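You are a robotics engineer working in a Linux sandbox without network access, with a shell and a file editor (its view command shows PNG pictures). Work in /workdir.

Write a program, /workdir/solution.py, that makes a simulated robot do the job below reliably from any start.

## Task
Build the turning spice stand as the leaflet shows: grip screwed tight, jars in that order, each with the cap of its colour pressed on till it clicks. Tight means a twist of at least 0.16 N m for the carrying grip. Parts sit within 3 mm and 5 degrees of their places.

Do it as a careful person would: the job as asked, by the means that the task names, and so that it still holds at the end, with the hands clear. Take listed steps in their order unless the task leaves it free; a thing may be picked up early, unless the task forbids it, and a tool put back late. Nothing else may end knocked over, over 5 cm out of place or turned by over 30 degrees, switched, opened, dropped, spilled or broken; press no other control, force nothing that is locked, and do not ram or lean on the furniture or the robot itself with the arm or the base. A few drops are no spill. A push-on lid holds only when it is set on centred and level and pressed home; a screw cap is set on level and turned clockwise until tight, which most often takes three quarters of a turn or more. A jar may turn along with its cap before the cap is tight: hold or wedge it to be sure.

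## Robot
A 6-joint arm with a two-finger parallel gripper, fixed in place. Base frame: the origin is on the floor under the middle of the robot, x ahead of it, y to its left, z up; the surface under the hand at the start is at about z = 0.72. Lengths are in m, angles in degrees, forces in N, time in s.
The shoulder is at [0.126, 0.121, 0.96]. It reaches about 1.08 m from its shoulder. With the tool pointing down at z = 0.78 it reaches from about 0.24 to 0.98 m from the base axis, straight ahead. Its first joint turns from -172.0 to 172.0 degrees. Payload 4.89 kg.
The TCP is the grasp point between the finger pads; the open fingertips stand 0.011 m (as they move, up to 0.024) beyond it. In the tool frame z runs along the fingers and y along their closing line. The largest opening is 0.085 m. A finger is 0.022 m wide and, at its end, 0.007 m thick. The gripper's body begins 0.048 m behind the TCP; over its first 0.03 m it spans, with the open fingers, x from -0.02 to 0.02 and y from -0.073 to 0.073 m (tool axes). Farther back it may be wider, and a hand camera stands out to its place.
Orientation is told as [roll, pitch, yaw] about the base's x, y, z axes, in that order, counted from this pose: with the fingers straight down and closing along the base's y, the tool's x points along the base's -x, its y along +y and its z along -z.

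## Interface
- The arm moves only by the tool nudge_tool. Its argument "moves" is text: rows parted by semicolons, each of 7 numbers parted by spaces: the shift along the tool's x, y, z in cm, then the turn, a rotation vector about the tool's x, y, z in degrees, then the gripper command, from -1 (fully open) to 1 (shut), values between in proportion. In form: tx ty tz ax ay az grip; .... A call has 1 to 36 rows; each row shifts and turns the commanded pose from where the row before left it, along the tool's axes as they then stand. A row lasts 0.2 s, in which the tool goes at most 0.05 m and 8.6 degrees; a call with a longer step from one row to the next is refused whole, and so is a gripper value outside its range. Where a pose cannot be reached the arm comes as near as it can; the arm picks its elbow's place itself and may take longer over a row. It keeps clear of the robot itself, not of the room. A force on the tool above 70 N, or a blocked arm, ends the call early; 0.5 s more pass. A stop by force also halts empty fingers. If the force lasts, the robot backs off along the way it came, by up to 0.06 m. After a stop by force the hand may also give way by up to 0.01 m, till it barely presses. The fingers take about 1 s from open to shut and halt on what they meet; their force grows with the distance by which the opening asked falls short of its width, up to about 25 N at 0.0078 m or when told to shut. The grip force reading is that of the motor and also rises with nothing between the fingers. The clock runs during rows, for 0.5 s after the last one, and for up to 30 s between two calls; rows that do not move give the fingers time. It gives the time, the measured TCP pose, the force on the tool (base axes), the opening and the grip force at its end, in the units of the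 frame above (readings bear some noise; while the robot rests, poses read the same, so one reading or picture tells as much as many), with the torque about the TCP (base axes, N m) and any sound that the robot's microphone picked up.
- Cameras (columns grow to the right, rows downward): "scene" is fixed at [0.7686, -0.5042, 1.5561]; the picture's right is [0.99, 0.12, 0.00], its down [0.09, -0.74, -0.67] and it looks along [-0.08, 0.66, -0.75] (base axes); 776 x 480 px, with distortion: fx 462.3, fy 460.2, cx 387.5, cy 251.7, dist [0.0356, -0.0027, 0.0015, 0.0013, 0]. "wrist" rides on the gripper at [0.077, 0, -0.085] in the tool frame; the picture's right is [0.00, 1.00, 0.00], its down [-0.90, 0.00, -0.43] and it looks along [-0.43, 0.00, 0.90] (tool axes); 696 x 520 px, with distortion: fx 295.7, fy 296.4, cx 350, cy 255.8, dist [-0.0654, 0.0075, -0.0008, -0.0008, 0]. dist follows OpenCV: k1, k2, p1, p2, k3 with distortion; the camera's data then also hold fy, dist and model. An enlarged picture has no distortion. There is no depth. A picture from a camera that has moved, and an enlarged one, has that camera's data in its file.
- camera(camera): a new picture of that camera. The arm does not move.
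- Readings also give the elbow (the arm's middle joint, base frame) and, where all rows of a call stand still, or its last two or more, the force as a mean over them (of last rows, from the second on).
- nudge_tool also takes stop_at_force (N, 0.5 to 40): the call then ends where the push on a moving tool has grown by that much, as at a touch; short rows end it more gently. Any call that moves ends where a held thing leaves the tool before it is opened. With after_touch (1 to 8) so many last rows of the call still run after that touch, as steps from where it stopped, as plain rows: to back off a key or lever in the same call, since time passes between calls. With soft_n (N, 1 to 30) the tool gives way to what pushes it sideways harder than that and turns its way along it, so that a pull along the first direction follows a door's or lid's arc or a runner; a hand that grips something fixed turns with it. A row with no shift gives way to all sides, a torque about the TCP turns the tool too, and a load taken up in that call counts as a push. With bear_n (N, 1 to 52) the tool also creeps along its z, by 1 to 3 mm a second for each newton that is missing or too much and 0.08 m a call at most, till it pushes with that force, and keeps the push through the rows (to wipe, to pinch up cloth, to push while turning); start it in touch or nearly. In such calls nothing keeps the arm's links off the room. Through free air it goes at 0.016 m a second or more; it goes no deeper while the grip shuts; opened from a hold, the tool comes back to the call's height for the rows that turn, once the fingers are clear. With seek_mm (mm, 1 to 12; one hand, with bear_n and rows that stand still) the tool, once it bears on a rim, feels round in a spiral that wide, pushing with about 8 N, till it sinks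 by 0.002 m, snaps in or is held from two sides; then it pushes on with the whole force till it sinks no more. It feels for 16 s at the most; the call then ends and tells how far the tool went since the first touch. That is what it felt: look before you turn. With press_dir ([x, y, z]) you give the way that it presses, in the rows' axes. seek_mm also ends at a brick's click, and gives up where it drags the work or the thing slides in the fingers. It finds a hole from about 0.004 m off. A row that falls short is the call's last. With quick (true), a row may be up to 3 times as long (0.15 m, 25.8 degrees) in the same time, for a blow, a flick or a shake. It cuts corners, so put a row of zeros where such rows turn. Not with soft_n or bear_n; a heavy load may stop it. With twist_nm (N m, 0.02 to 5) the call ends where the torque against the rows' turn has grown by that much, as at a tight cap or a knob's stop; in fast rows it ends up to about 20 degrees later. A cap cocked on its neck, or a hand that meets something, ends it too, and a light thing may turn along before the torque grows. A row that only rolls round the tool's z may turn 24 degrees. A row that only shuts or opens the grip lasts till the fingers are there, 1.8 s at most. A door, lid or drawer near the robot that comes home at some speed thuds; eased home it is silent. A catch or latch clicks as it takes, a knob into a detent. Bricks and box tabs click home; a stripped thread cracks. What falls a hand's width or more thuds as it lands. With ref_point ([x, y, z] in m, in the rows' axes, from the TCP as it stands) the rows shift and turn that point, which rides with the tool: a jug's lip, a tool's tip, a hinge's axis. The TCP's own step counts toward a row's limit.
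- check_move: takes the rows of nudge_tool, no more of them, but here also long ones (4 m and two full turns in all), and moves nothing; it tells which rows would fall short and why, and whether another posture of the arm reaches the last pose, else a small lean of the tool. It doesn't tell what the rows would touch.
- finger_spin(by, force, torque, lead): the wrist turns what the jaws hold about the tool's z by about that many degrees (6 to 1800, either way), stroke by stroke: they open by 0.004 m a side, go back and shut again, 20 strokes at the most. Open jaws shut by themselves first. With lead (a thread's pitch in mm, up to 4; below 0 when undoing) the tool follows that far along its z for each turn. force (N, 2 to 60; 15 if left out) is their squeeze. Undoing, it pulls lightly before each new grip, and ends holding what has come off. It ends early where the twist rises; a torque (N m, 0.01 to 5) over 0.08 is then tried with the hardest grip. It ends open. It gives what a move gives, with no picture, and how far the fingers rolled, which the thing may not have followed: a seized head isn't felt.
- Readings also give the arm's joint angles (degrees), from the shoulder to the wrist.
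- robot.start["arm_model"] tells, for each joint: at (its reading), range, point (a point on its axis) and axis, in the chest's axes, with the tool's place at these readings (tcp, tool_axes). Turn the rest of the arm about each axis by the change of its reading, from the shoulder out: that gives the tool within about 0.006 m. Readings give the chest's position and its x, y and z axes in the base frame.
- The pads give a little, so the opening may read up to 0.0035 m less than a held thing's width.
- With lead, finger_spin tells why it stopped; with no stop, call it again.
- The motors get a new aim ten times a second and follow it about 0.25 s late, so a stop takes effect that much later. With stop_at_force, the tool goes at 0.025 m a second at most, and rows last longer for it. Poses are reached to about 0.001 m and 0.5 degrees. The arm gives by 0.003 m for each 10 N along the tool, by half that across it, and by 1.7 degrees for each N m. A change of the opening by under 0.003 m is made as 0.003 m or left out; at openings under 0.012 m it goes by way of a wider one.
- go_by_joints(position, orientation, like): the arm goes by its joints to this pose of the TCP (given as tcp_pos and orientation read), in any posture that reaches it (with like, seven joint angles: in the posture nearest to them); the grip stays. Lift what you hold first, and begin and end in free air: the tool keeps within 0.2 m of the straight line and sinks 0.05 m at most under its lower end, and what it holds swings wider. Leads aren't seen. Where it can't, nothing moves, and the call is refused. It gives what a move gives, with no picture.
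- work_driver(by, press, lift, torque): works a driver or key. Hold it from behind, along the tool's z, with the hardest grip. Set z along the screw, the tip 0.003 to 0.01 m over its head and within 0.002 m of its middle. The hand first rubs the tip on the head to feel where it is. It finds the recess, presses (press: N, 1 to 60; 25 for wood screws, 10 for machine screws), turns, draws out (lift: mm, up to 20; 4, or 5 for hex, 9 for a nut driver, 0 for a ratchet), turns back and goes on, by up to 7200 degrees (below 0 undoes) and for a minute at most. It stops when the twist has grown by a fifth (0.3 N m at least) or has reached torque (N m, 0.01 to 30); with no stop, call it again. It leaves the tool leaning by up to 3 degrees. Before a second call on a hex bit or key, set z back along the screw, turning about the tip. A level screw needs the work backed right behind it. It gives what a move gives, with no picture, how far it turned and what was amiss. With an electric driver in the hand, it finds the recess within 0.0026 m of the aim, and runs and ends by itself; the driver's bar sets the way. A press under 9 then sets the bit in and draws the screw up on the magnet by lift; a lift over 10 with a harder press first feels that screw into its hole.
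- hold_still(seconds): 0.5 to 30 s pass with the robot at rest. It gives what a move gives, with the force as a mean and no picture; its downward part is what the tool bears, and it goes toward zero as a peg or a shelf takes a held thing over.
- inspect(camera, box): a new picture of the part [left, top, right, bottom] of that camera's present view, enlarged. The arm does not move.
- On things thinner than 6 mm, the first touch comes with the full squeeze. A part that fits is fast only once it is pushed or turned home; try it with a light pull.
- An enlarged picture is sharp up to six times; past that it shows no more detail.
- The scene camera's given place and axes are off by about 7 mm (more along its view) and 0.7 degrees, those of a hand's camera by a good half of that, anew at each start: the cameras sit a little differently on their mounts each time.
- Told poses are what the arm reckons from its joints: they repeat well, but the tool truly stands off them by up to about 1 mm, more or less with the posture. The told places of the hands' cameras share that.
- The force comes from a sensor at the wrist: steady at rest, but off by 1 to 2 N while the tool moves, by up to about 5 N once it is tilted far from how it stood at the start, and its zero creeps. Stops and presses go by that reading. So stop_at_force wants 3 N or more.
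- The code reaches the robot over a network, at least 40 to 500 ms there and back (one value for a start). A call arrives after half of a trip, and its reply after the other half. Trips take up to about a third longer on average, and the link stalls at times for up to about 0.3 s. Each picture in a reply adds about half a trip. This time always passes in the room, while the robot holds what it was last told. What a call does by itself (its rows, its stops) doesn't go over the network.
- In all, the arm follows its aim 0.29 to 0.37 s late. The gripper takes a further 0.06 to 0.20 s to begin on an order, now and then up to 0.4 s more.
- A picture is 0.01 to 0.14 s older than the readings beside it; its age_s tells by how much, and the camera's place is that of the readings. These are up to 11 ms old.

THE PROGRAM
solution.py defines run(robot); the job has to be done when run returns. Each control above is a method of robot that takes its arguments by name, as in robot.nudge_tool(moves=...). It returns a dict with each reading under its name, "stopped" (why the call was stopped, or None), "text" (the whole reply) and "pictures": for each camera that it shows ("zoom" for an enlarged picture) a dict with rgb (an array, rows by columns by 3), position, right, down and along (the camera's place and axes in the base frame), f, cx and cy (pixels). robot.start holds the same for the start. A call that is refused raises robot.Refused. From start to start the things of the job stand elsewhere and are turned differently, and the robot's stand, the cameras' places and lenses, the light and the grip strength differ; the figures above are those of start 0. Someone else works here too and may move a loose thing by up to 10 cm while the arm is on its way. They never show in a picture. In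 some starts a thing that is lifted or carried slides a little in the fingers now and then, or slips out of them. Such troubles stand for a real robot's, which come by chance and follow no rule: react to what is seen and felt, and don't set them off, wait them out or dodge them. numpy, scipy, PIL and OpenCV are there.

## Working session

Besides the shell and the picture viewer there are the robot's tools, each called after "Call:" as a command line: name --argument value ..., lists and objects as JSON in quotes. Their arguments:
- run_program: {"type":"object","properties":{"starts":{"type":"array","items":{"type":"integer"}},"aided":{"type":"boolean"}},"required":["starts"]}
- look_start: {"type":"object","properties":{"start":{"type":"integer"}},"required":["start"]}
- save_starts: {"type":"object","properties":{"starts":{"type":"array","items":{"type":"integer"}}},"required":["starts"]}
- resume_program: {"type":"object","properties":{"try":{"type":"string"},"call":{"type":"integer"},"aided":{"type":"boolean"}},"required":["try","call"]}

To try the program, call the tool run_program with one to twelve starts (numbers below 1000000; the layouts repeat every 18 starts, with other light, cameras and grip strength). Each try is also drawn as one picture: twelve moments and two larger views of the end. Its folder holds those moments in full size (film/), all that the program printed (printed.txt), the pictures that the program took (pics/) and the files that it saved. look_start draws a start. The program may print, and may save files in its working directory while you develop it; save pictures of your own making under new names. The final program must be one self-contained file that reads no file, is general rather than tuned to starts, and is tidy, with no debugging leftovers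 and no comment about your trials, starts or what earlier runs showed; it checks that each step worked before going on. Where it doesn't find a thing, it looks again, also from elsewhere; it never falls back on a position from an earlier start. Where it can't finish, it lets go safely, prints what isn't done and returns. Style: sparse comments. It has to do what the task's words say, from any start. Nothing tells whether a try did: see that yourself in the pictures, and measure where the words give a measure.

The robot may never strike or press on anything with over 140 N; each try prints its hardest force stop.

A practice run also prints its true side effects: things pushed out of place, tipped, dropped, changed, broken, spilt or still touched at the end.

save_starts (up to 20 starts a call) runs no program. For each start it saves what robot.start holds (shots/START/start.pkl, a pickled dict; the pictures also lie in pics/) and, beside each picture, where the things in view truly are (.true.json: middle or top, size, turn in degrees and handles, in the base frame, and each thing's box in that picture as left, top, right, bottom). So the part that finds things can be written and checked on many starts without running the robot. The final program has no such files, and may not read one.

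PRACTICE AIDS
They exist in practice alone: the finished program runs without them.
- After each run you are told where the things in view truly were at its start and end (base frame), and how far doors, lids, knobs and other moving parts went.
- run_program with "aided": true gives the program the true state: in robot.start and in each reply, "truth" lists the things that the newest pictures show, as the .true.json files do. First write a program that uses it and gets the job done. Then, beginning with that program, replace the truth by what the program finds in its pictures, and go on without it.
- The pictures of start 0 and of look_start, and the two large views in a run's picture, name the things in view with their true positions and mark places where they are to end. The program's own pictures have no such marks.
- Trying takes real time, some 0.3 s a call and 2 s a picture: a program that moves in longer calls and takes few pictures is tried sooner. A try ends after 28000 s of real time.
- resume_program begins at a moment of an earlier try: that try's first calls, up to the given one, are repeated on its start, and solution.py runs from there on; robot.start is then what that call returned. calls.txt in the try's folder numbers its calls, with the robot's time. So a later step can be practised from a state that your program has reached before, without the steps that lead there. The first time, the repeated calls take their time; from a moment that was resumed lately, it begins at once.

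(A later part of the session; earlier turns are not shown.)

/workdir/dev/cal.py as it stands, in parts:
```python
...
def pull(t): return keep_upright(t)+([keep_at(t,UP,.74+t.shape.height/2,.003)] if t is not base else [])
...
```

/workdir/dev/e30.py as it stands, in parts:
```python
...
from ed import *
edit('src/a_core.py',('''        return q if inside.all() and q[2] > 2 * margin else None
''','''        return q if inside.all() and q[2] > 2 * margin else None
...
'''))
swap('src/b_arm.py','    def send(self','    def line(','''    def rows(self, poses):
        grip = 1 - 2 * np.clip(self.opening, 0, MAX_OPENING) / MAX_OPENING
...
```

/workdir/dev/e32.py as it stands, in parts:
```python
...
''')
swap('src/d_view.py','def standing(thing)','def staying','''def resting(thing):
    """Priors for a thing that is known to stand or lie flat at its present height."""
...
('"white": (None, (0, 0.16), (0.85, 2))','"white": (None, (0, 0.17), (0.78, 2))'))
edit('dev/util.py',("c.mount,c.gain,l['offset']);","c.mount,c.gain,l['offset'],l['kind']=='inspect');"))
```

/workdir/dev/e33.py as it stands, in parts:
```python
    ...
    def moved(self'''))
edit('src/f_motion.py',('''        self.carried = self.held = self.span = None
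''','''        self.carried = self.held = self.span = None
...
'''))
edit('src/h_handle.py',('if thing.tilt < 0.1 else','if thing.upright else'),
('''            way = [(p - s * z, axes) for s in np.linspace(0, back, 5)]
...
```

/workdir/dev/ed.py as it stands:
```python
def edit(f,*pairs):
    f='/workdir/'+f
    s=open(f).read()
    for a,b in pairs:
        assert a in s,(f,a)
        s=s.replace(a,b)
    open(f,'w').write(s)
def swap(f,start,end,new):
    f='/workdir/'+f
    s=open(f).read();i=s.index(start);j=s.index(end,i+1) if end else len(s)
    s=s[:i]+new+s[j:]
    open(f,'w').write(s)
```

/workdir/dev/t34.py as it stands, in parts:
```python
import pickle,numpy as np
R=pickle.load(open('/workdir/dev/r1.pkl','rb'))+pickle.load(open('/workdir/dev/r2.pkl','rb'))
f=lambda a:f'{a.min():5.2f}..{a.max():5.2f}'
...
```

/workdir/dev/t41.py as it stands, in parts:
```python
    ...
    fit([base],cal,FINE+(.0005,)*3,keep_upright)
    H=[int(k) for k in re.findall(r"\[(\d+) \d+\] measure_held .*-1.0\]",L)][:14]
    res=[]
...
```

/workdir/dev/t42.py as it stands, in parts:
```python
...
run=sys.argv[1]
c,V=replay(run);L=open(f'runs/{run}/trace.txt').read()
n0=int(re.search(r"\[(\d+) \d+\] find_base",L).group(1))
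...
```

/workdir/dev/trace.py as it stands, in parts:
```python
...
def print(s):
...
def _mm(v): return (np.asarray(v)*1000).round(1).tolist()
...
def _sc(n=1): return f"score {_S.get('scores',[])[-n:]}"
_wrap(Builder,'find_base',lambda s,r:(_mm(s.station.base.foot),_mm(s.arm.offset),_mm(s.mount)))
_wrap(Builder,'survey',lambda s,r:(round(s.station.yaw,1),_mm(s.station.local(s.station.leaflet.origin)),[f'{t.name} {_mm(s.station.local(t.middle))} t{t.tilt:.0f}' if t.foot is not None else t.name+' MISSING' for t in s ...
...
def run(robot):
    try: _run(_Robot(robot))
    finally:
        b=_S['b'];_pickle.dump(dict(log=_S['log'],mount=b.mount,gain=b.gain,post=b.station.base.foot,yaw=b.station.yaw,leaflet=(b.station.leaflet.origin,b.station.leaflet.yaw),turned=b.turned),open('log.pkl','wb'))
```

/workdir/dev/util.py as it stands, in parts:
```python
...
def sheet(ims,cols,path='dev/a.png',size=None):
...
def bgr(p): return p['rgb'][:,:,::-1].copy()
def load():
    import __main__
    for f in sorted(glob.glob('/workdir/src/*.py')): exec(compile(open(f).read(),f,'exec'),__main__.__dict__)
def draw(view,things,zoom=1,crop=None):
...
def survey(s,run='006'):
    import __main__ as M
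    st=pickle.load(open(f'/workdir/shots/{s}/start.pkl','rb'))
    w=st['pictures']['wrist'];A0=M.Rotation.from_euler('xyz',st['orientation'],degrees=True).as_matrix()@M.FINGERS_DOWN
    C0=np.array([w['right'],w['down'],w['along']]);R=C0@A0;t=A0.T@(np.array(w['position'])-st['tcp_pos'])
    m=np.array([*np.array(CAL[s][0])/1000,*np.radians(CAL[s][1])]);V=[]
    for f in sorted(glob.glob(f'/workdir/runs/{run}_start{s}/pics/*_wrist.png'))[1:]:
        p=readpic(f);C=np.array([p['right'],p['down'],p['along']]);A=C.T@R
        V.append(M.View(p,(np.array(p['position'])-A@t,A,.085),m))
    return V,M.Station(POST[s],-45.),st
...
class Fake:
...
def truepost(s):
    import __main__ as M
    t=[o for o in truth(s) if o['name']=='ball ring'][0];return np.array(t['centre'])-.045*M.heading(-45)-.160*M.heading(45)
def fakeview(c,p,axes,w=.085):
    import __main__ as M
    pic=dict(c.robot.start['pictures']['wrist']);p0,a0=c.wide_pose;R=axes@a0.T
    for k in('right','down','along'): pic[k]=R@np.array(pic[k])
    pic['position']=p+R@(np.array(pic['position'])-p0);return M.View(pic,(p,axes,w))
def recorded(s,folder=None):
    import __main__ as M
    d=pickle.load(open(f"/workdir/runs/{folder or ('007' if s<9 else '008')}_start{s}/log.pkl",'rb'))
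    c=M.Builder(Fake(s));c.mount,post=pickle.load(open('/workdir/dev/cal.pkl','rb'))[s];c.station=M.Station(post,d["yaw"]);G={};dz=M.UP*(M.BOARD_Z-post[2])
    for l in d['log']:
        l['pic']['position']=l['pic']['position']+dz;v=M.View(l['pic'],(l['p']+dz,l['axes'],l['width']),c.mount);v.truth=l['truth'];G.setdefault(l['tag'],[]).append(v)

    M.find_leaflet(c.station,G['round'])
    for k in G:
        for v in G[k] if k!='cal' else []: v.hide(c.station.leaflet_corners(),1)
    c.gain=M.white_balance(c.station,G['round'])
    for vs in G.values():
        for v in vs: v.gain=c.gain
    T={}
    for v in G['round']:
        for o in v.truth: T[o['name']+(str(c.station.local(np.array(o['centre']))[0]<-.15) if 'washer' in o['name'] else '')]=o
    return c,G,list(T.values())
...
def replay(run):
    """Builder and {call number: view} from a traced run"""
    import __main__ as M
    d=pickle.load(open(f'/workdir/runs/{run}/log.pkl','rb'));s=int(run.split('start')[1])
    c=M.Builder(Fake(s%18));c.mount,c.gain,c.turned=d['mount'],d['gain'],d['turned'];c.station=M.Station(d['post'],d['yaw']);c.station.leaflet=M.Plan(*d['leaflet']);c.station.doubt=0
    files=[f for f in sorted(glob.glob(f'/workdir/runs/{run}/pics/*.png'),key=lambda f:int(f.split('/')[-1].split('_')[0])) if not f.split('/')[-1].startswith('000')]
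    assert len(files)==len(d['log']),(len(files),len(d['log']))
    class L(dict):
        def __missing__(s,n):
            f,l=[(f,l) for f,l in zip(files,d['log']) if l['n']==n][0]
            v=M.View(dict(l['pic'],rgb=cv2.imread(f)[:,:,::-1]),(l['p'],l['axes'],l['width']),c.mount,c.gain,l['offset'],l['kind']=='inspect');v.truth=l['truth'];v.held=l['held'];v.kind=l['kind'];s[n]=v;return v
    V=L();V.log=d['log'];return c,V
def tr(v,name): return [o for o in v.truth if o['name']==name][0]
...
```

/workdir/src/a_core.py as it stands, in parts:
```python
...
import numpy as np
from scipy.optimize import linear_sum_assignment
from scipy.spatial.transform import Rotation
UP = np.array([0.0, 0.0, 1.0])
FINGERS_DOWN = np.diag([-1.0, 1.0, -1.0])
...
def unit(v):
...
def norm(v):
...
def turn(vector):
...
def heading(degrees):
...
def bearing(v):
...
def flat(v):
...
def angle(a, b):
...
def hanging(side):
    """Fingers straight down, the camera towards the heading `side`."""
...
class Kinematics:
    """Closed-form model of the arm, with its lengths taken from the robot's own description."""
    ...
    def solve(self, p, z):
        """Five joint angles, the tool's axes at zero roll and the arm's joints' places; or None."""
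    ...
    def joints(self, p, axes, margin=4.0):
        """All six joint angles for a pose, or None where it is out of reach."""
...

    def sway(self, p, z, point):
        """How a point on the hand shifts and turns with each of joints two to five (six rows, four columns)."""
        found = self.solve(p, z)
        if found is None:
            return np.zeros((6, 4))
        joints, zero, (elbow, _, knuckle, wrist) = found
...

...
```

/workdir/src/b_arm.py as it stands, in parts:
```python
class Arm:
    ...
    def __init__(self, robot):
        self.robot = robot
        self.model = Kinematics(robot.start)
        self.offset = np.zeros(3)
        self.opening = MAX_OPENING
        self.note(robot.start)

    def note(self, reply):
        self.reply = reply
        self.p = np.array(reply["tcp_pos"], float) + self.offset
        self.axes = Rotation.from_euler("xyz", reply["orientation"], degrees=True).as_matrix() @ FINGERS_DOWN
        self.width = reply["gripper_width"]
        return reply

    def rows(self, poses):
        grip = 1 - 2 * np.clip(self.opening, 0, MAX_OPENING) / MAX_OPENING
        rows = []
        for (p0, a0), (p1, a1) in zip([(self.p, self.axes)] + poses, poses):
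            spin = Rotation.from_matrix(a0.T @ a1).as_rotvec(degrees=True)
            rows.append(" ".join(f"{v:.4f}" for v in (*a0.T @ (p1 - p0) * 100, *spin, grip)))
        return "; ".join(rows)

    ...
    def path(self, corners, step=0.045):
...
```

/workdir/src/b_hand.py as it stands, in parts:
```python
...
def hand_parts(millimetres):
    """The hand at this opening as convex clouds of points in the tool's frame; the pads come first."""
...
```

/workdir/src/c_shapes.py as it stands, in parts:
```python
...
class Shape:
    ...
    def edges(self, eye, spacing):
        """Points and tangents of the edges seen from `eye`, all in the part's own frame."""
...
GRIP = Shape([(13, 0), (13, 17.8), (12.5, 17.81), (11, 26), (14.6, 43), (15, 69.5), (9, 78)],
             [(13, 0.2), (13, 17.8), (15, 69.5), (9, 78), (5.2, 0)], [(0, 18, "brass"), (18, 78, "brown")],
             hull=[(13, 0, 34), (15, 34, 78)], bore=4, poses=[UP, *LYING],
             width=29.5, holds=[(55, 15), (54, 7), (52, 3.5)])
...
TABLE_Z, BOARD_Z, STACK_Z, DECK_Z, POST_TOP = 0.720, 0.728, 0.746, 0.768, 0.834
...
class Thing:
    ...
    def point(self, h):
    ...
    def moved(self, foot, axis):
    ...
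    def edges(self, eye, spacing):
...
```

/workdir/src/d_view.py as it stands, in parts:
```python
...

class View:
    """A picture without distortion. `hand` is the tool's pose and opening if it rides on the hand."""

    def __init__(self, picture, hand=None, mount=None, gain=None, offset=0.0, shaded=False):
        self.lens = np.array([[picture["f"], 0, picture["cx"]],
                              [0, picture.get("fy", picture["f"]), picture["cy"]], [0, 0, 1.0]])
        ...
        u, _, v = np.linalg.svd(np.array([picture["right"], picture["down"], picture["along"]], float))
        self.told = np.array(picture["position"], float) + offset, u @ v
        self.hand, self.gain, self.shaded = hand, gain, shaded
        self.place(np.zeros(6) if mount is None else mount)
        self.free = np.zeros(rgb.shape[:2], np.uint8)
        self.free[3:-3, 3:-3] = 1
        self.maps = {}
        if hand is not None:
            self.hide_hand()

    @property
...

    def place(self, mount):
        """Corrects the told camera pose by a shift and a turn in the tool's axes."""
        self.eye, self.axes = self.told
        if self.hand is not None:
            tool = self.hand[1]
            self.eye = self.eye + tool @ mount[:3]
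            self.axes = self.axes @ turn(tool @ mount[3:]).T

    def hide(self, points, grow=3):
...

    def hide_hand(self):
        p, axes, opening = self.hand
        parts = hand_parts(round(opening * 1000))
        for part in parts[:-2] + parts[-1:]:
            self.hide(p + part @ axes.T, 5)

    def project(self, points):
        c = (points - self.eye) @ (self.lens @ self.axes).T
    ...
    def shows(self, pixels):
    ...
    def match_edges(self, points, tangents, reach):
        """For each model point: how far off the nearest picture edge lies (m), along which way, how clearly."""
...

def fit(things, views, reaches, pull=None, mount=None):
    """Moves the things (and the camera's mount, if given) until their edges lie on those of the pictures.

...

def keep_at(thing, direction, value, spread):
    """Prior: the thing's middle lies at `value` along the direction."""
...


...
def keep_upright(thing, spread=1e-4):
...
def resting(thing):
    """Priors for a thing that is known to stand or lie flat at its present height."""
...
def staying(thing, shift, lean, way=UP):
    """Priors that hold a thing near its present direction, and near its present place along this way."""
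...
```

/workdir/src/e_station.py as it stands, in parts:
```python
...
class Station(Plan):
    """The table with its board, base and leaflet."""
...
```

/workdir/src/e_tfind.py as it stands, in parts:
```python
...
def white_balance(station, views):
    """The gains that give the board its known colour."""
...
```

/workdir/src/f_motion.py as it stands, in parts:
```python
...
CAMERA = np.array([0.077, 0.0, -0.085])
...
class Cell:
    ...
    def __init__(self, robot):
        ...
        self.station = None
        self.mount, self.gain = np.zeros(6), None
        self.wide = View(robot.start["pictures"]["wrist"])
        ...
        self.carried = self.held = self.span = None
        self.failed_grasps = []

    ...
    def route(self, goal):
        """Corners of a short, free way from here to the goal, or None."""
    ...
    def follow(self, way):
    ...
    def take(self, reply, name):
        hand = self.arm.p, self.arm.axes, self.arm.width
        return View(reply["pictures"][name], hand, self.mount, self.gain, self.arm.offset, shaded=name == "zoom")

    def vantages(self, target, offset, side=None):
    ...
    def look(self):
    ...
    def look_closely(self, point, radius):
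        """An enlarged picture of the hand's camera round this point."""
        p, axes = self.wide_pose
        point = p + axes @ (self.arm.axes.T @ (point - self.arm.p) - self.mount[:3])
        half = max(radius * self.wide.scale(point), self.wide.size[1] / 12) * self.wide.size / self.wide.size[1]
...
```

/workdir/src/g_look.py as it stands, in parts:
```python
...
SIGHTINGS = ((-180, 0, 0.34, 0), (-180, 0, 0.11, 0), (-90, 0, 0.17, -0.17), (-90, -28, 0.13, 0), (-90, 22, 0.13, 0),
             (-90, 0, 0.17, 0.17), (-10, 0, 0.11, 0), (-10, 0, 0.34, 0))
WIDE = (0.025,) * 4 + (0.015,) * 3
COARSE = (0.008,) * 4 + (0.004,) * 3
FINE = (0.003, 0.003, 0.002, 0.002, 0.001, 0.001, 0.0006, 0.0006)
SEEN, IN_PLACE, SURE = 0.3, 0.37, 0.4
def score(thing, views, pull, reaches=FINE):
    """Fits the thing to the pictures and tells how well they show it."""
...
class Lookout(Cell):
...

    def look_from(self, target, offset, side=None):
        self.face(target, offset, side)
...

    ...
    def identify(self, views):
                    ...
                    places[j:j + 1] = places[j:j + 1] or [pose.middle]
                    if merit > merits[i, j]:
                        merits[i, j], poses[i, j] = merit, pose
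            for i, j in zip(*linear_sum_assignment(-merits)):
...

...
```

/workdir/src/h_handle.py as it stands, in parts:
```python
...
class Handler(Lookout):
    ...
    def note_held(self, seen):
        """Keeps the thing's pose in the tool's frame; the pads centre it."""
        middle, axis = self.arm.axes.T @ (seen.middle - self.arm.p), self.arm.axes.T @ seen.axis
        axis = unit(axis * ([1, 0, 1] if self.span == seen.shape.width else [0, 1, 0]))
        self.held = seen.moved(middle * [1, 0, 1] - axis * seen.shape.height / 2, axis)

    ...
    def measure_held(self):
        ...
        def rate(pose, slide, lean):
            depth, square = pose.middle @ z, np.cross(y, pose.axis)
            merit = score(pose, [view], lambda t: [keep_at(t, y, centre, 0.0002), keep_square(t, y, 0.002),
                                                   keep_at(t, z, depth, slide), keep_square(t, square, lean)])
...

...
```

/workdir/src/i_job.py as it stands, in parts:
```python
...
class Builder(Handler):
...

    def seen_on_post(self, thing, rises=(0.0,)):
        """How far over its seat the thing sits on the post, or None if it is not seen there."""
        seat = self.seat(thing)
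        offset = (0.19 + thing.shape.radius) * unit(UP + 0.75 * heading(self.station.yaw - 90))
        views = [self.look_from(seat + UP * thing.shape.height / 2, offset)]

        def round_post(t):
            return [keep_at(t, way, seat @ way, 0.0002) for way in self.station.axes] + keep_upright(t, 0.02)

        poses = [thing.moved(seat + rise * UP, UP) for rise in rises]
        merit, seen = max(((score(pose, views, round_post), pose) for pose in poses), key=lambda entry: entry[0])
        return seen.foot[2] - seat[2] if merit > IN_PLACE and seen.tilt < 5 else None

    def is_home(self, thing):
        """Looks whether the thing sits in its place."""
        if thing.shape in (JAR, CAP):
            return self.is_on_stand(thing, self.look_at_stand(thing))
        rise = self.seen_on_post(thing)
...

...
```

```bash
cd /workdir && cat > /tmp/e.py <<'E'
import sys;sys.path.insert(0,'/workdir/dev')
from ed import *
edit('src/a_core.py',('''    def sway(self, p, z, point):
        """How a point on the hand shifts and turns with each of joints two to five (six rows, four columns)."""
        found = self.solve(p, z)
''','''    def sway(self, p, axes, point):
        """How a point on the hand shifts and turns (six rows) with each of the joints two to five."""
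        found = self.solve(p, axes[:, 2])
'''),
('from scipy.optimize','from scipy.linalg import block_diag\nfrom scipy.optimize'))
edit('src/b_arm.py',
('''        self.offset = np.zeros(3)
''','''        self.errors, self.offset = np.zeros(4), np.zeros(3)  # of the joints' readings and of the base frame
'''),
('''        self.p = np.array(reply["tcp_pos"], float) + self.offset
        self.axes = Rotation.from_euler("xyz", reply["orientation"], degrees=True).as_matrix() @ FINGERS_DOWN
        self.width = reply["gripper_width"]
        return reply
''','''        axes = Rotation.from_euler("xyz", reply["orientation"], degrees=True).as_matrix() @ FINGERS_DOWN
        self.p, self.axes = self.corrected(np.array(reply["tcp_pos"], float), axes)
        self.width = reply["gripper_width"]
        return reply

    def corrected(self, p, axes, sign=1):
        """The true pose for a told one; with sign -1, the other way round."""
        change = sign * self.model.sway(p, axes, p) @ self.errors
        return p + change[:3] + sign * self.offset, turn(change[3:]) @ axes
'''),
('''        rows = []
        for (p0, a0), (p1, a1) in zip([(self.p, self.axes)] + poses, poses):
''','''        rows, told = [], [self.corrected(*pose, -1) for pose in [(self.p, self.axes), *poses]]
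        for (p0, a0), (p1, a1) in zip(told, told[1:]):
'''))
edit('src/d_view.py',
('''    """A picture without distortion. `hand` is the tool's pose and opening if it rides on the hand."""

    def __init__(self, picture, hand=None, mount=None, gain=None, offset=0.0, shaded=False):
''','''    """A picture without distortion. `arm` and `errors` are given for the camera on the hand."""

    def __init__(self, picture, arm=None, errors=None, gain=None, shaded=False):
'''),
('''        self.told = np.array(picture["position"], float) + offset, u @ v
        self.hand, self.gain, self.shaded = hand, gain, shaded
        self.place(np.zeros(6) if mount is None else mount)
''','''        self.eye, self.axes = np.array(picture["position"], float), u @ v
        self.gain, self.shaded = gain, shaded
'''),
('''        if hand is not None:
            self.hide_hand()
''','''        if arm:
            self.told = self.eye + arm.offset, self.axes
            self.sway = np.hstack([block_diag(arm.axes, arm.axes), arm.model.sway(arm.p, arm.axes, self.eye)])
            self.place(errors)
            parts = hand_parts(round(arm.width * 1000))
            for part in parts[:-2] + parts[-1:]:
                self.hide(arm.p + part @ arm.axes.T, 5)
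'''),
('''    def place(self, mount):
        """Corrects the told camera pose by a shift and a turn in the tool's axes."""
        self.eye, self.axes = self.told
        if self.hand is not None:
            tool = self.hand[1]
            self.eye = self.eye + tool @ mount[:3]
            self.axes = self.axes @ turn(tool @ mount[3:]).T
''','''    def place(self, errors):
        """Corrects the told pose by the camera's shift and turn on the hand and by the errors of four joints."""
        change = self.sway @ errors
        self.eye, self.axes = self.told[0] + change[:3], self.told[1] @ turn(change[3:]).T
'''),
('''    def hide_hand(self):
        p, axes, opening = self.hand
        parts = hand_parts(round(opening * 1000))
        for part in parts[:-2] + parts[-1:]:
            self.hide(p + part @ axes.T, 5)

''',''))
swap('src/d_view.py','def fit(things','def keep_at','''def fit(thing, views, reaches, pull=None, errors=None):
    """Moves the thing (and adjusts the camera's errors, if given) until its edges lie on those of the pictures.

    `pull` gives the thing's priors as rows (six weights for its shift and turn, wanted change).
    Returns the share of its edges that was found in place."""
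    size = 6 if errors is None else 6 + len(errors)
    for reach in reaches:
        rows, wanted, hits = [np.diag(DAMPING[:size])], [np.zeros(size)], np.zeros(2)
        for view in views:
            scale = view.scale(thing.middle)
            points, tangents = thing.edges(view.eye, max(0.001, 3 / scale))
            keep = view.shows(view.project(points))
            if keep.sum() < 6:
                continue
            points = points[keep]
            off, way, clear, seen = view.match_edges(points, tangents[keep], reach)
            spread = max(0.35 * reach, 0.45 / scale)
            weight = seen * np.sqrt(clear) / (1 + (off / spread) ** 2) / (3 * spread)
            block = [way, np.cross(points - thing.middle, way)]
            if errors is not None:
                block.append(-np.hstack([way, np.cross(points - view.eye, way)]) @ view.sway)
            rows.append(np.hstack(block) * weight[:, None])
            wanted.append(off * weight)
            hits += (seen * clear * (np.abs(off) < max(0.0004, 0.8 / scale))).sum(), seen.sum()
        for weights, change in (pull(thing) if pull else []) + [(np.append([0, 0, 0], thing.axis * 1e4), 0.0)]:
            rows.append(np.pad(weights, (0, size - 6)))
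            wanted.append([change])
        if errors is not None:
            rows.append(np.eye(size)[6:] / LIKELY_ERROR)
            wanted.append(-errors / LIKELY_ERROR)
        step = np.linalg.lstsq(np.vstack(rows), np.concatenate(wanted), rcond=None)[0]
        middle, thing.axis = thing.middle + step[:3], turn(step[3:6]) @ thing.axis
        thing.foot = middle - thing.axis * thing.shape.height / 2
        if errors is not None:
            errors += step[6:]
            for view in views:
                view.place(errors)
    return hits[0] / max(hits[1], 12)


''')
edit('src/d_view.py',('''class View:''','''DAMPING = [20.0, 20, 20] + [1] * 13
LIKELY_ERROR = 0.01


class View:'''))
edit('src/f_motion.py',
('self.mount, self.gain = np.zeros(6), None','self.errors, self.gain = np.zeros(10), None'),
('''        hand = self.arm.p, self.arm.axes, self.arm.width
        return View(reply["pictures"][name], hand, self.mount, self.gain, self.arm.offset, shaded=name == "zoom")
''','''        return View(reply["pictures"][name], self.arm, self.errors, self.gain, shaded=name == "zoom")
'''),('self.mount[:3]','self.errors[:3]'))
E
python3 /tmp/e.py; grep -n "fit(\|mount\|\.hand\b" src/*.py
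```

```text
src/a_core.py:113:        self.hand = (tcp - points[5]) @ last
src/a_core.py:118:        wrist = p - self.hand * z
src/d_view.py:94:def fit(thing, views, reaches, pull=None, errors=None):
src/g_look.py:8:# The looks at the base that tell the camera's mount: heading, lean, distance, and shift along the board.
src/g_look.py:19:    quality = fit([thing], views, reaches, pull)[0]
src/g_look.py:70:        """Finds the station in the scene camera, then the post and the hand camera's mount from close by."""
src/g_look.py:78:            self.mount[:] = 0
src/g_look.py:87:        fit([base], views, WIDE + COARSE, resting(base))
src/g_look.py:88:        if fit([base.moved(base.foot, UP)], views, COARSE * 2 + FINE, keep_upright)[0] < 0.3:
src/g_look.py:100:        fit([base], views, WIDE + COARSE, resting(base), self.mount)
src/g_look.py:101:        fit([base], views, COARSE + FINE, keep_upright, self.mount)
src/g_look.py:103:            view.place(self.mount)
src/g_look.py:104:        fit([base], views + enlarged, FINE[2:] + (0.0005,) * 3, keep_upright, self.mount)
src/g_look.py:105:        if min(fit([base.moved(base.foot, UP)], [view], [0.0005])[0] for view in views) < 0.45:
src/i_job.py:309:    def fit(self, thing):
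src/i_job.py:341:                    self.fit(thing)
```

```bash
cd /workdir && cat > /tmp/e.py <<'E'
import sys;sys.path.insert(0,'/workdir/dev')
from ed import *
edit('src/g_look.py',
("# The looks at the base that tell the camera's mount: heading","# The looks at the base that tell the camera's errors: heading"),
('quality = fit([thing], views, reaches, pull)[0]','quality = fit(thing, views, reaches, pull)'),
("then the post and the hand camera's mount from close by","then the post and the hand camera's errors from close by"),
('''            self.mount[:] = 0
''',''))
swap('src/g_look.py','        fit([base], views, WIDE + COARSE, resting(base))\n','    def look_from(','''        fit(base, views, WIDE + COARSE, resting(base))
        if fit(base.moved(base.foot, UP), views, COARSE * 2 + FINE, keep_upright) < 0.3:
            return False
        errors, enlarged = np.zeros(10), []
        for side, lean, distance, shift in SIGHTINGS:
            axes = hanging(self.station.yaw + side)
            axes = turn(axes[:, 1] * np.radians(lean)) @ axes
            way = self.route((base.point(0.042) + shift * self.station.axes[0] - distance * axes[:, 2], axes))
            if way:
                self.follow(way)
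                views.append(self.look())
                if distance < 0.15:
                    enlarged.append(self.look_closely(base.point(0.09), 0.025))
        fit(base, views, WIDE + COARSE, resting(base), errors)
        fit(base, views, COARSE + FINE, keep_upright, errors)
        fit(base, views + enlarged, FINE + (0.0005,) * 3, keep_upright, errors)
        if np.percentile([fit(base.moved(base.foot, UP), [view], [0.0005]) for view in views], 25) < 0.5:
            return False
        self.errors, self.gain = errors, white_balance(self.station, views[:1])
        self.arm.errors, self.arm.offset = errors[6:], UP * (BOARD_Z - base.foot[2])
        self.arm.note(self.arm.reply)
        self.station = Station(base.foot, self.station.yaw)
        return True

''')
edit('src/d_view.py',('''        for view in views:
            scale = view.scale(thing.middle)
''','''        for view in views:
            if errors is not None:
                view.place(errors)
            scale = view.scale(thing.middle)
'''),('''            errors += step[6:]
            for view in views:
                view.place(errors)
''','''            errors += step[6:]
'''))
edit('dev/util.py',
('def load():','''def mkview(pic,hand,mount=None,gain=None,offset=0.,shaded=False):
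    import __main__ as M,types
    if not hasattr(mkview,'model'): mkview.model=M.Kinematics(Fake(0).start)
    m=np.zeros(10)
    if mount is not None: m[:len(mount)]=mount
    v=M.View(pic,types.SimpleNamespace(p=hand[0],axes=hand[1],width=hand[2],offset=offset,model=mkview.model),m,gain,shaded);v.hand=hand;return v
def pad(m): return np.pad(m,(0,10-len(m)))
def load():'''),
('M.View(p,(np','mkview(p,(np'),('M.View(pic,(p,axes,w))','mkview(pic,(p,axes,w))'),("M.View(l['pic'],(","mkview(l['pic'],("),("M.View(dict(l['pic']","mkview(dict(l['pic']"),
("c.mount,post=pickle.load(open('/workdir/dev/cal.pkl','rb'))[s];","c.mount,post=pickle.load(open('/workdir/dev/cal.pkl','rb'))[s];c.errors=pad(c.mount);"),
("d['mount'],d['gain'],d['turned'];","d['mount'],d['gain'],d['turned'];c.errors=pad(c.mount);"))
edit('dev/trace.py',('_mm(s.mount)','_mm(s.errors)'),('mount=b.mount','mount=b.errors'))
edit('dev/x_cal.py',('self.mount','self.errors'))
E
python3 /tmp/e.py; cat > dev/t45.py <<'E'
import sys,re,time;sys.path.insert(0,'dev')
from util import *
load()
np.set_printoptions(linewidth=200,suppress=True)
ims=[]
for run in sys.argv[1:]:
    c,V=replay(run)
    al=[V[l['n']] for l in V.log[:13]]
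    cal=[v for v in al if v.kind=='camera'];zo=[v for v in al if v.kind!='camera']
    m=np.zeros(10);base=c.station.base;base.foot=base.foot+[.002,-.003,0];t0=time.time()
    fit(base, cal, WIDE + COARSE, resting(base), m)
    fit(base, cal, COARSE+FINE, keep_upright, m)
    fit(base, cal+zo, FINE+(.0005,)*3, keep_upright, m)
    q=[fit(base.moved(base.foot,UP),[v],[.0005]).round(2).item() for v in cal+zo]
    print(run,(m*1000).round(1),(base.foot*1000).round(1),np.round(q,2),np.mean(q).round(3),round(time.time()-t0,1))
    v=V[V.log[-1]['n']]
    if v.held:
        nm,f,a=v.held;p,ax,_=v.hand;t=[t for t in c.things if t.name==nm][0];t=t.moved(p+ax@f,ax@a);ims.append(draw(v,[t]))
sheet(ims[:2],2)
E
python3 dev/t45.py 018_start53 018_start49 018_start67 018_start66 018_start35 018_start25
```

```text
018_start53 [-2.2  2.1 -1.8 -9.7  2.8 -6.4  0.5 -1.4  1.1 -0.9] [539.4 269.1 729.1] [0.85 0.89 0.88 0.8  0.81 0.73 0.84 0.87 0.91 0.87 0.76 0.94 0.89] 0.849 0.8
018_start49 [  0.4  -0.1  -3.4  -5.8 -11.8  -1.5  -0.7   0.3  -1.3  -1.9] [644.5 305.7 728.8] [0.92 0.91 0.84 0.82 0.82 0.92 0.82 0.86 0.93 0.87 0.75 1.   0.8 ] 0.866 0.8
018_start67 [ 3.6  4.  -0.8 -4.1 -3.3 -5.7  3.9 -4.5  7.6 -9.3] [644.1 306.9 728.2] [0.92 0.85 0.93 0.8  0.83 0.76 0.83 0.83 0.96 0.82 0.76 0.92 0.86] 0.852 0.8
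018_start66 [  2.2  -1.6  -2.8  -0.1  -4.3 -16.8   0.    1.4  -1.8   0.7] [466.4 269.8 728.4] [0.82 0.85 0.91 0.78 0.78 0.7  0.8  0.86 0.85 0.85 0.78 0.99 0.82] 0.83 0.8
018_start35 [-4.8  1.4  0.7 -0.4 -0.9  6.8 -0.  -0.   0.5  1.6] [537.8 268.6 728. ] [0.89 0.9  0.86 0.79 0.81 0.77 0.83 0.86 0.88 0.85 0.8  1.   0.81] 0.85 0.8
018_start25 [-4.  -0.5  7.1 -9.1 -0.3 -8.1 -2.   0.3  0.9 -1.8] [572.8 234.2 729. ] [0.92 0.87 0.91 0.78 0.72 0.82 0.81 0.87 0.9  0.9  0.79 0.99 0.95] 0.864 0.9
```

View /workdir/dev/a.png

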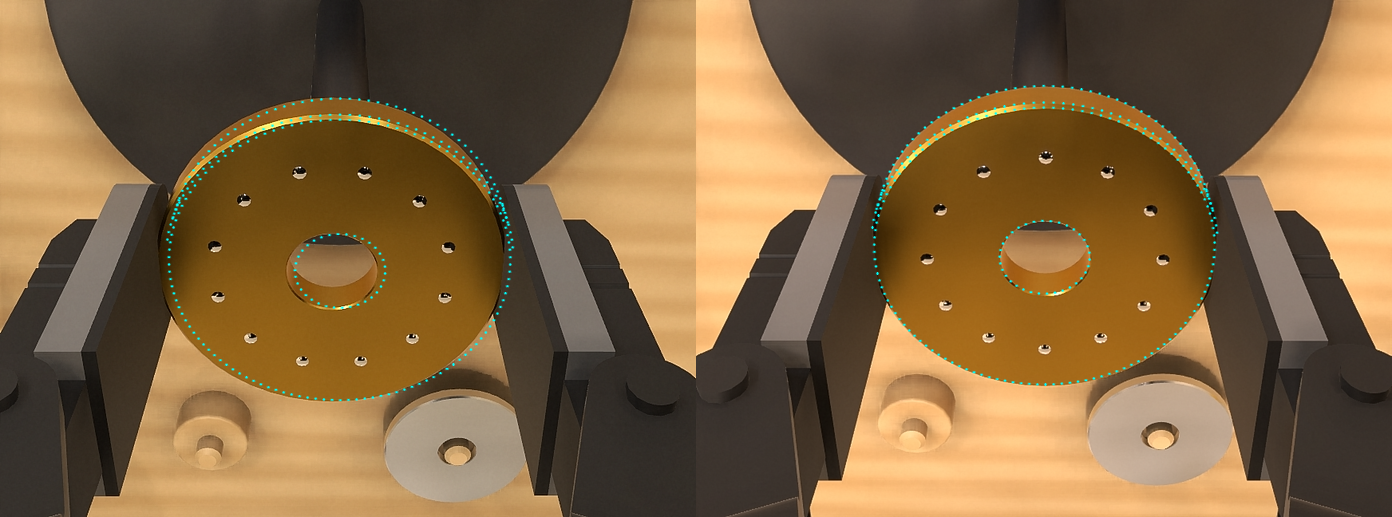

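```bash
cd /workdir && cat > dev/t46.py <<'E'
import sys,re,time;sys.path.insert(0,'dev')
from util import *
load()
np.set_printoptions(linewidth=200,suppress=True)
for run in sys.argv[1:]:
    c,V=replay(run)
    al=[V[l['n']] for l in V.log[:13]]
    cal=[v for v in al if v.kind=='camera'];zo=[v for v in al if v.kind!='camera']
    m=np.zeros(10);base=c.station.base
    fit(base, cal, WIDE + COARSE, resting(base), m)
    fit(base, cal, COARSE+FINE, keep_upright, m)
    fit(base, cal+zo, FINE+(.0005,)*3, keep_upright, m)
    tp=np.array(tr(cal[0],'ball ring')['centre'])-.045*heading(-45)-.160*heading(45)
    v=V[V.log[-1]['n']];v.place(m);off=V.log[-1]['offset']
    nm,f,a=v.held;p,ax,_=v.hand;ch=mkview.model.sway(p,ax,p)@m[6:];p=p+ch[:3];ax=turn(ch[3:])@ax
    t=[t for t in c.things if t.name==nm][0];t=t.moved(p+ax@f,ax@a)
    s=score(t,[v],staying(t,.003,.0005,ax[:,2]))
    tc=np.array(tr(v,'ball ring')['centre'])
    print(run,'post err',((base.foot-tp)*1000).round(1)[:2],'ring err',((t.middle-tc)*1000).round(1),'diff in tool',(ax.T@flat((t.middle-tc)-(base.foot-tp))*1000).round(1),'held',(ax.T@(t.middle-p)*1000).round(1),round(s,2),tc)
E
python3 dev/t46.py 018_start53 018_start49 018_start66 018_start35 018_start25
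```

```text
018_start53 post err [ 1.3 -0.5] ring err [ 1.5 -0.7  1. ] diff in tool [-0.1 -0.2 -0. ] held [-0.5 -1.1 14.2] 0.93 [0.539 0.269 0.853]
018_start49 post err [0.4 1. ] ring err [0.2 0.5 1.2] diff in tool [ 0.5 -0.1 -0. ] held [ 0.7  0.2 14.4] 0.92 [0.643 0.305 0.853]
018_start66 post err [-0.6  0.2] ring err [-1.6  0.2 -0.1] diff in tool [ 0.7  0.7 -0. ] held [-0.   0.4 14.4] 0.94 [0.467 0.27  0.853]
018_start35 post err [-0.2 -1.1] ring err [-0.6 -1.2  0.5] diff in tool [ 0.3  0.2 -0. ] held [ 0.5  0.  14.6] 0.92 [0.538 0.269 0.853]
018_start25 post err [-0.2 -0.5] ring err [-0.1 -0.   1.1] diff in tool [-0.4  0.3 -0. ] held [-0.7 -0.2 14.6] 0.95 [0.574 0.234 0.853]
```

```bash
cd /workdir && cat > dev/t47.py <<'E'
import sys,re,time;sys.path.insert(0,'dev')
from util import *
load()
np.set_printoptions(linewidth=200,suppress=True)
for run in sys.argv[1:]:
    c,V=replay(run);L=open(f'runs/{run}/trace.txt').read()
    H=[int(k) for k in re.findall(r"\[(\d+) \d+\] measure_held .*-1.0\]",L)];r=[]
    for k in H:
        v=V[k];nm,f,a=v.held;p,ax,_=v.hand;t=[t for t in c.things if t.name==nm][0];t=t.moved(p+ax@f,ax@a);mid=t.middle
        s=score(t,[v],staying(t,.00005,.0005,ax[:,2]));r.append(f"{nm.split()[-1][:3]} {(ax.T@(t.middle-p))[1]*1000:.1f}/{s:.2f}")
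        V.pop(k)
    print(run,' '.join(r))
E
python3 dev/t47.py 016_start53 016_start49 017_start67 017_start66 016_start50
```

```text
016_start53 was -0.5/0.83 rin -0.5/0.92 was -0.3/0.83 tur -0.5/0.74 col -0.3/0.84 gri 0.1/0.55 jar -0.7/0.63 jar 0.4/0.71 jar 0.6/0.67 jar -0.0/0.70 jar -0.7/0.71 jar -0.7/0.70 jar -0.4/0.75 cap -0.2/0.80 cap 0.8/0.68 cap 1.0/0.78 cap 0.6/0.72 cap -0.2/0.75 cap -0.0/0.70 cap -0.5/0.74
016_start49 was 0.9/0.86 rin 1.0/0.92 was 1.1/0.85 tur 1.2/0.74 col 1.4/0.86 gri 0.7/0.61 jar 0.3/0.64 jar 0.5/0.68 jar 0.2/0.67 jar 0.1/0.71 jar -0.2/0.76 jar 0.4/0.70 jar -0.2/0.66 cap 0.7/0.84 cap 0.7/0.75 cap 0.8/0.78 cap 0.1/0.61 cap -0.0/0.80 cap -0.1/0.68 cap 0.4/0.78
017_start67 was -2.5/0.79 rin -2.0/0.73 was -2.4/0.83 tur -1.2/0.47 col -2.8/0.86 gri -1.5/0.52
017_start66 was 1.0/0.81 rin 0.7/0.94 was 0.6/0.86 tur 0.7/0.64 col 1.1/0.83 gri 0.5/0.54 jar 0.1/0.49 jar 0.7/0.72 jar -0.1/0.70 jar -0.6/0.64 jar 0.3/0.65 jar -0.8/0.55 jar 0.2/0.69 cap 1.1/0.80 cap 0.9/0.82 cap -0.0/0.79 cap -0.3/0.73 cap -0.6/0.69 cap 0.3/0.72 cap 0.6/0.67
016_start50 was 0.0/0.84 rin 0.0/0.94 was -0.0/0.82 cap -0.1/0.86 tur -0.3/0.66 col -0.2/0.90 gri -0.2/0.61 jar 0.2/0.60 jar 0.6/0.70 jar 0.2/0.74 jar -0.4/0.71 jar -0.5/0.75 jar -0.2/0.68 jar -0.4/0.74 cap 0.5/0.70 cap 0.6/0.82 cap 0.4/0.76 cap -0.1/0.88 cap -0.5/0.76 cap -0.4/0.72 cap -0.1/0.71
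```

```bash
cd /workdir && cat > dev/t48.py <<'E'
import sys,re,time;sys.path.insert(0,'dev')
from util import *
load()
np.set_printoptions(linewidth=200,suppress=True)
for run in sys.argv[1:]:
    c,V=replay(run);r=[]
    for l in V.log:
        pic=l['pic'];ax=l['axes'];C=np.array([pic['right'],pic['down'],pic['along']])
        if l['kind']=='camera': r.append([*(ax.T@(np.array(pic['position'])+l['offset']-l['p'])*1000),*(Rotation.from_matrix(C@ax).as_rotvec()*1000)])
    r=np.array(r);print(run,r.mean(0).round(2),r.std(0).round(2))
print(V.log[30]['pic'])
E
python3 dev/t48.py 016_start53 016_start49 017_start67; cat > dev/t49.py <<'E'
import sys,re,time;sys.path.insert(0,'dev')
from util import *
load()
run='016_start53';c,V=replay(run);L=open(f'runs/{run}/trace.txt').read()
H=[int(k) for k in re.findall(r"\[(\d+) \d+\] measure_held .*-1.0\]",L)][-7:-1];ims=[]
for k in H:
    v=V[k];nm,f,a=v.held;p,ax,_=v.hand;t=[t for t in c.things if t.name==nm][0];t=t.moved(p+ax@f,ax@a);ims.append(draw(v,[t]))
sheet(ims,3,size=(600,450))
E
python3 dev/t49.py
```

```text
016_start53 [   76.84    -0.21   -85.05   348.93   348.7  -1541.78] [0.6  0.59 0.29 0.93 0.82 0.63]
016_start49 [   76.95    -0.01   -85.     349.05   348.62 -1540.64] [0.53 0.53 0.28 1.14 1.23 0.75]
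017_start67 [   76.77    -0.05   -84.9    348.82   348.97 -1541.71] [0.45 0.46 0.21 1.1  1.09 0.69]
{'position': array([0.2726, 0.5377, 1.0593]), 'right': array([-0.689 ,  0.6951, -0.2048]), 'down': array([0.6313, 0.7146, 0.3015]), 'along': array([ 0.3559,  0.0784, -0.9312]), 'f': 295.7, 'cx': 350.0, 'cy': 255.8, 'fy': 296.4, 'dist': array([-0.0654,  0.0075, -0.0008, -0.0008,  0.    ]), 'model': 'radial', 'age_s': 0.089}
```

View /workdir/dev/a.png

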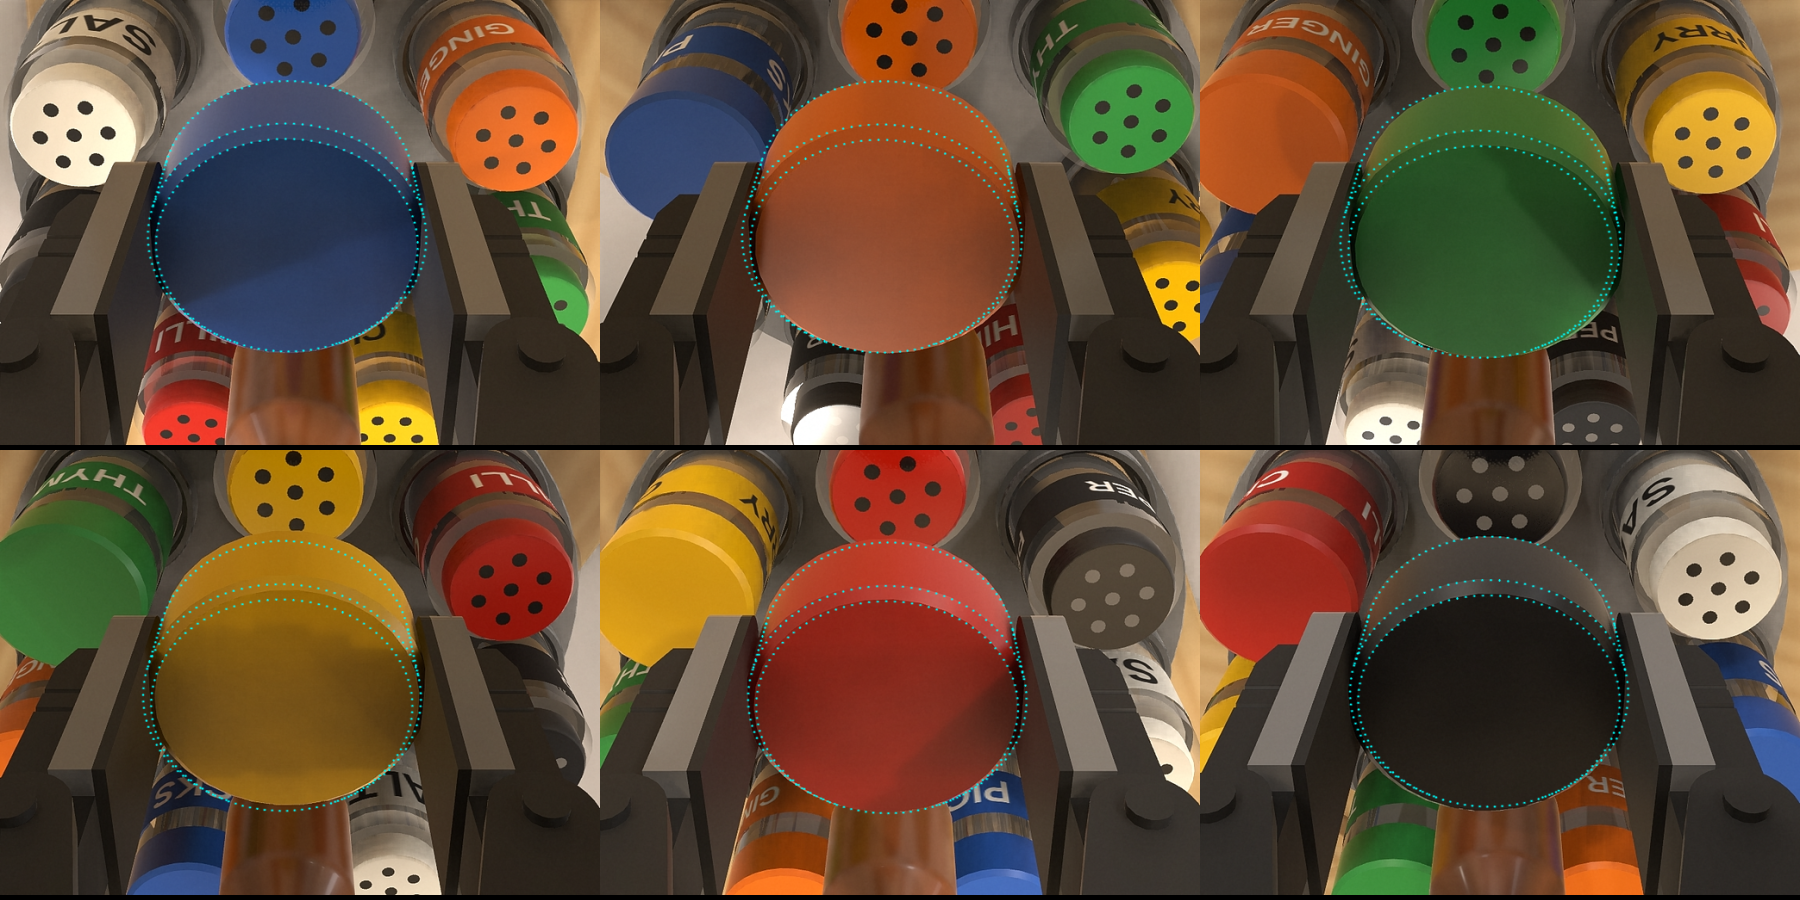

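```bash
cd /workdir && cat > dev/t48.py <<'E'
import sys,re,time;sys.path.insert(0,'dev')
from util import *
load()
np.set_printoptions(linewidth=200,suppress=True)
for run in sys.argv[1:]:
    c,V=replay(run);r=[]
    for l in V.log:
        pic=l['pic'];ax=l['axes'];C=np.array([pic['right'],pic['down'],pic['along']])
        r.append([*(l['p']*1000),bearing(ax[:,0]),angle(ax[:,2],-UP),*((np.array(pic['position'])+l['offset']-l['p']-ax@CAMERA)*1000)])
    r=np.array(r);print(run,r[:,5:].mean(0).round(2),r[:,5:].std(0).round(2))
print(r[:24].round(1));print(r[-24:].round(1))
E
python3 dev/t48.py 016_start49 017_start67 016_start53
```

```text
016_start49 [-0.04  0.69  0.07] [0.23 0.23 0.2 ]
017_start67 [ 0.63 -0.02 -0.04] [0.23 0.21 0.18]
016_start53 [ 0.52 -0.58  0.13] [0.25 0.24 0.21]
[[ 534.8  277.9  959.7 -134.5    0.2    0.3   -0.2    0.3]
 [ 542.   263.8  900.   134.9    0.2    0.6   -0.9    0.2]
 [ 499.3  220.4  885.1 -134.4   27.7    0.5   -0.1    0.3]
 [ 576.4  298.9  890.6 -135.1   21.8    0.3   -0.6   -0.2]
 [ 541.7  263.5  900.3  -54.7    0.1    0.5   -0.3    0.3]
 [ 711.7  239.   962.7  -44.6    8.     0.3   -0.6    0.3]
 [ 952.1  135.1  962.9   45.3    7.9    0.2   -0.8    0. ]
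 [ 867.3   12.5  962.9  -44.8    8.     0.4   -0.3    0.1]
 [ 775.6  -14.2  963.5 -134.7    7.9    0.2   -0.5    0.1]
 [ 483.6  202.9  963.6 -134.6    7.9    0.6   -0.7    0.1]
 [ 264.2  491.8  962.9 -134.6    7.9    0.6   -0.6    0.4]
 [ 277.4  641.2  962.2  135.1    8.     0.5   -0.7    0.1]
 [ 356.   726.2  963.6   45.     8.1    0.7   -0.8    0.2]
 [ 504.1  444.4  961.8  135.4    8.1    0.5   -0.7    0.2]
 [ 660.1  379.9  963.9 -134.7    8.     0.5   -0.3    0.3]
 [ 623.2  410.7  817.2  -45.2    0.4    0.5   -0.6   -0. ]
 [ 538.1  267.8  866.4 -134.9    0.4    0.9   -0.4   -0.1]
 [ 524.9  253.9  882.3 -134.4   28.8    1.    -0.5    0.3]
 [ 684.   350.6  817.6  -45.     0.4   -0.1   -0.6    0.3]
 [ 539.4  268.4  868.3 -134.7    0.3    0.6   -0.4    0.1]
 [ 524.7  255.2  888.1 -134.5   28.8    0.8   -0.4   -0.1]
 [ 480.1  571.3  817.   -52.6    0.3    0.1   -0.5    0.2]
 [ 539.2  269.   869.2 -135.     0.6    0.4   -0.4    0. ]
 [ 525.2  254.8  892.5 -135.    28.8    0.7   -0.6   -0.1]]
[[ 664.1  -39.   805.4   52.6    0.2    0.4   -0.8    0.4]
 [ 600.   310.   922.2   34.1    0.5    0.3   -0.7   -0.1]
 [ 600.   310.   922.2   34.1    0.5    0.3   -0.7   -0.1]
 [ 485.   232.2  982.4   34.1    7.9    0.6   -0.6   -0.1]
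 [ 410.1  354.   813.7   97.7    0.1    0.6   -0.9    0.2]
 [ 607.8  245.8  924.3  -18.     0.4    0.5   -0.7    0.2]
 [ 607.8  245.8  924.3  -18.     0.4    0.5   -0.7    0.3]
 [ 478.3  288.1  983.7  -17.6    7.6    0.4   -0.4    0.4]
 [ 735.5   -0.5  814.   -52.5    0.3    0.3   -0.4   -0. ]
 [ 564.4  199.   924.8  -69.2    0.2    0.7   -0.9    0.2]
 [ 564.4  199.   924.8  -69.2    0.2    0.8   -1.     0.2]
 [ 515.8  329.9  982.4  -69.2    8.3    0.7   -0.4    0.1]
 [ 287.   417.9  804.8  -73.    36.6    0.8   -1.    -0. ]
 [ 313.   324.1  864.3  -99.7   21.4    0.4   -0.2    0.5]
 [ 397.4  379.3  829.2  -93.5   30.9    0.1   -0.9    0.3]
 [ 315.1  299.1  807.8 -136.3   17.9    0.6   -0.6   -0.3]
 [ 502.2  205.8  923.1 -120.7    0.2    0.4   -0.2    0.2]
 [ 502.2  205.8  923.1 -120.7    0.2    0.3   -0.2    0.2]
 [ 573.   324.6  982.  -120.8    8.2    0.4   -0.8   -0.1]
 [ 720.8   89.4  814.  -150.1    0.1    0.9   -0.5   -0. ]
 [ 466.9  256.6  922.6 -170.7    0.3    0.7   -0.6    0.3]
 [ 466.9  256.6  922.6 -170.7    0.3    0.7   -0.6    0.4]
 [ 601.9  279.2  983.5 -171.     7.7    0.5   -0.5    0.2]
 [ 602.9  278.7  983.5 -171.     8.1    0.5   -0.5   -0.2]]
```

```bash
cd /workdir && cat > /tmp/e.py <<'E'
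import sys;sys.path.insert(0,'/workdir/dev')
from ed import *
edit('src/h_handle.py',
('''the tool's frame; the pads centre it."""''','''the tool's frame; the pads align it."""'''),
('seen.moved(middle * [1, 0, 1] - axis','seen.moved(middle - axis'),
('keep_at(t, y, centre, 0.0002)','keep_at(t, y, centre, 0.001)'))
swap('src/i_job.py','    def seen_on_post(','    def is_home(','''    def seen_on_post(self, thing, rises=(0.0,)):
        """How far over its seat the thing sits on the post, or None if two looks fail to show it there."""
        seat = self.seat(thing)

        def round_post(t):
            return [keep_at(t, way, seat @ way, 0.0002) for way in self.station.axes] + keep_upright(t, 0.02)

        for side in (-90, -45):
            offset = (0.19 + thing.shape.radius) * unit(UP + 0.75 * heading(self.station.yaw + side))
            views = [self.look_from(seat + UP * thing.shape.height / 2, offset)]
            poses = [thing.moved(seat + rise * UP, UP) for rise in rises]
            merit, seen = max(((score(pose, views, round_post), pose) for pose in poses), key=lambda entry: entry[0])
            if merit > (SEEN if thing.shape is GRIP else IN_PLACE) and seen.tilt < 5:
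                return seen.foot[2] - seat[2]
        return None

''')
edit('src/f_motion.py',('self.failed_grasps = []','self.failed_grasps, self.failed_looks = [], []'))
edit('src/g_look.py',
('''                    if merit > merits[i, j]:
''','''                    merit *= 0.8 ** sum(kind == (thing.shape, thing.colour) and norm(place - pose.middle) < 0.02
                                        for kind, place in self.failed_looks)
                    if merit > merits[i, j]:
'''),
('''            return True
        return False

    def locate''','''            return True
        self.failed_looks.append(((thing.shape, thing.colour), thing.middle))
        return False

    def locate'''))
E
python3 /tmp/e.py; bash dev/build.sh dev/trace.py; (timeout 560 bash dev/par.sh dev/t13.py 2>&1 | tail -40 | cut -c1-250)
```

```text
(no output)
```

```bash
cd /workdir; cat dev/par.sh dev/t13.py; ls -t /tmp/*.txt /tmp/*.log 2>/dev/null | head; ps aux | grep python | head
```

```text
#!/bin/bash
export OMP_NUM_THREADS=1 OPENBLAS_NUM_THREADS=1; cd /workdir
python3 $1 0 1 2 3 4 5 6 7 8 > dev/o1.txt 2>&1 &
python3 $1 9 10 11 12 13 14 15 16 17 > dev/o2.txt 2>&1; wait; cat dev/o1.txt dev/o2.txt | grep -v '^[0-9]* *$'
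from util import *;load()
import sys,time
for s in map(int,sys.argv[1:]):
    c,G,TR=recorded(s);t0=time.time();c.identify(G['round']);line=[]
    for t in c.things:
        key='bearing washer' if t.shape is WASHER else t.name.replace(' cap',' jar cap')
        tr=[o for o in TR if o['name']==key]
        if t.foot is None: line.append(t.name+' MISSING');continue
        if tr:
            d,o=min((norm(t.middle-o['centre'])*1000,o['tilt']) for o in tr)
            if d>3 or abs(t.tilt-o)>5: line.append(f'{t.name} {o} {d:.1f}mm {t.tilt-o:.0f}')
        elif t.tilt>.1: line.append(f'({t.name} tilt {t.tilt:.0f} edge {outside(c.station.local(t.middle),BOARD)*1000:.0f})')
    pickle.dump([(t.foot,t.axis) for t in c.things],open(f'dev/found{s}.pkl','wb'))
    print(s,f'{time.time()-t0:.0f}s','; '.join(line),flush=True)
agent     8149  0.0  0.0   4320  2624 ?        S    00:22   0:00 grep python
```

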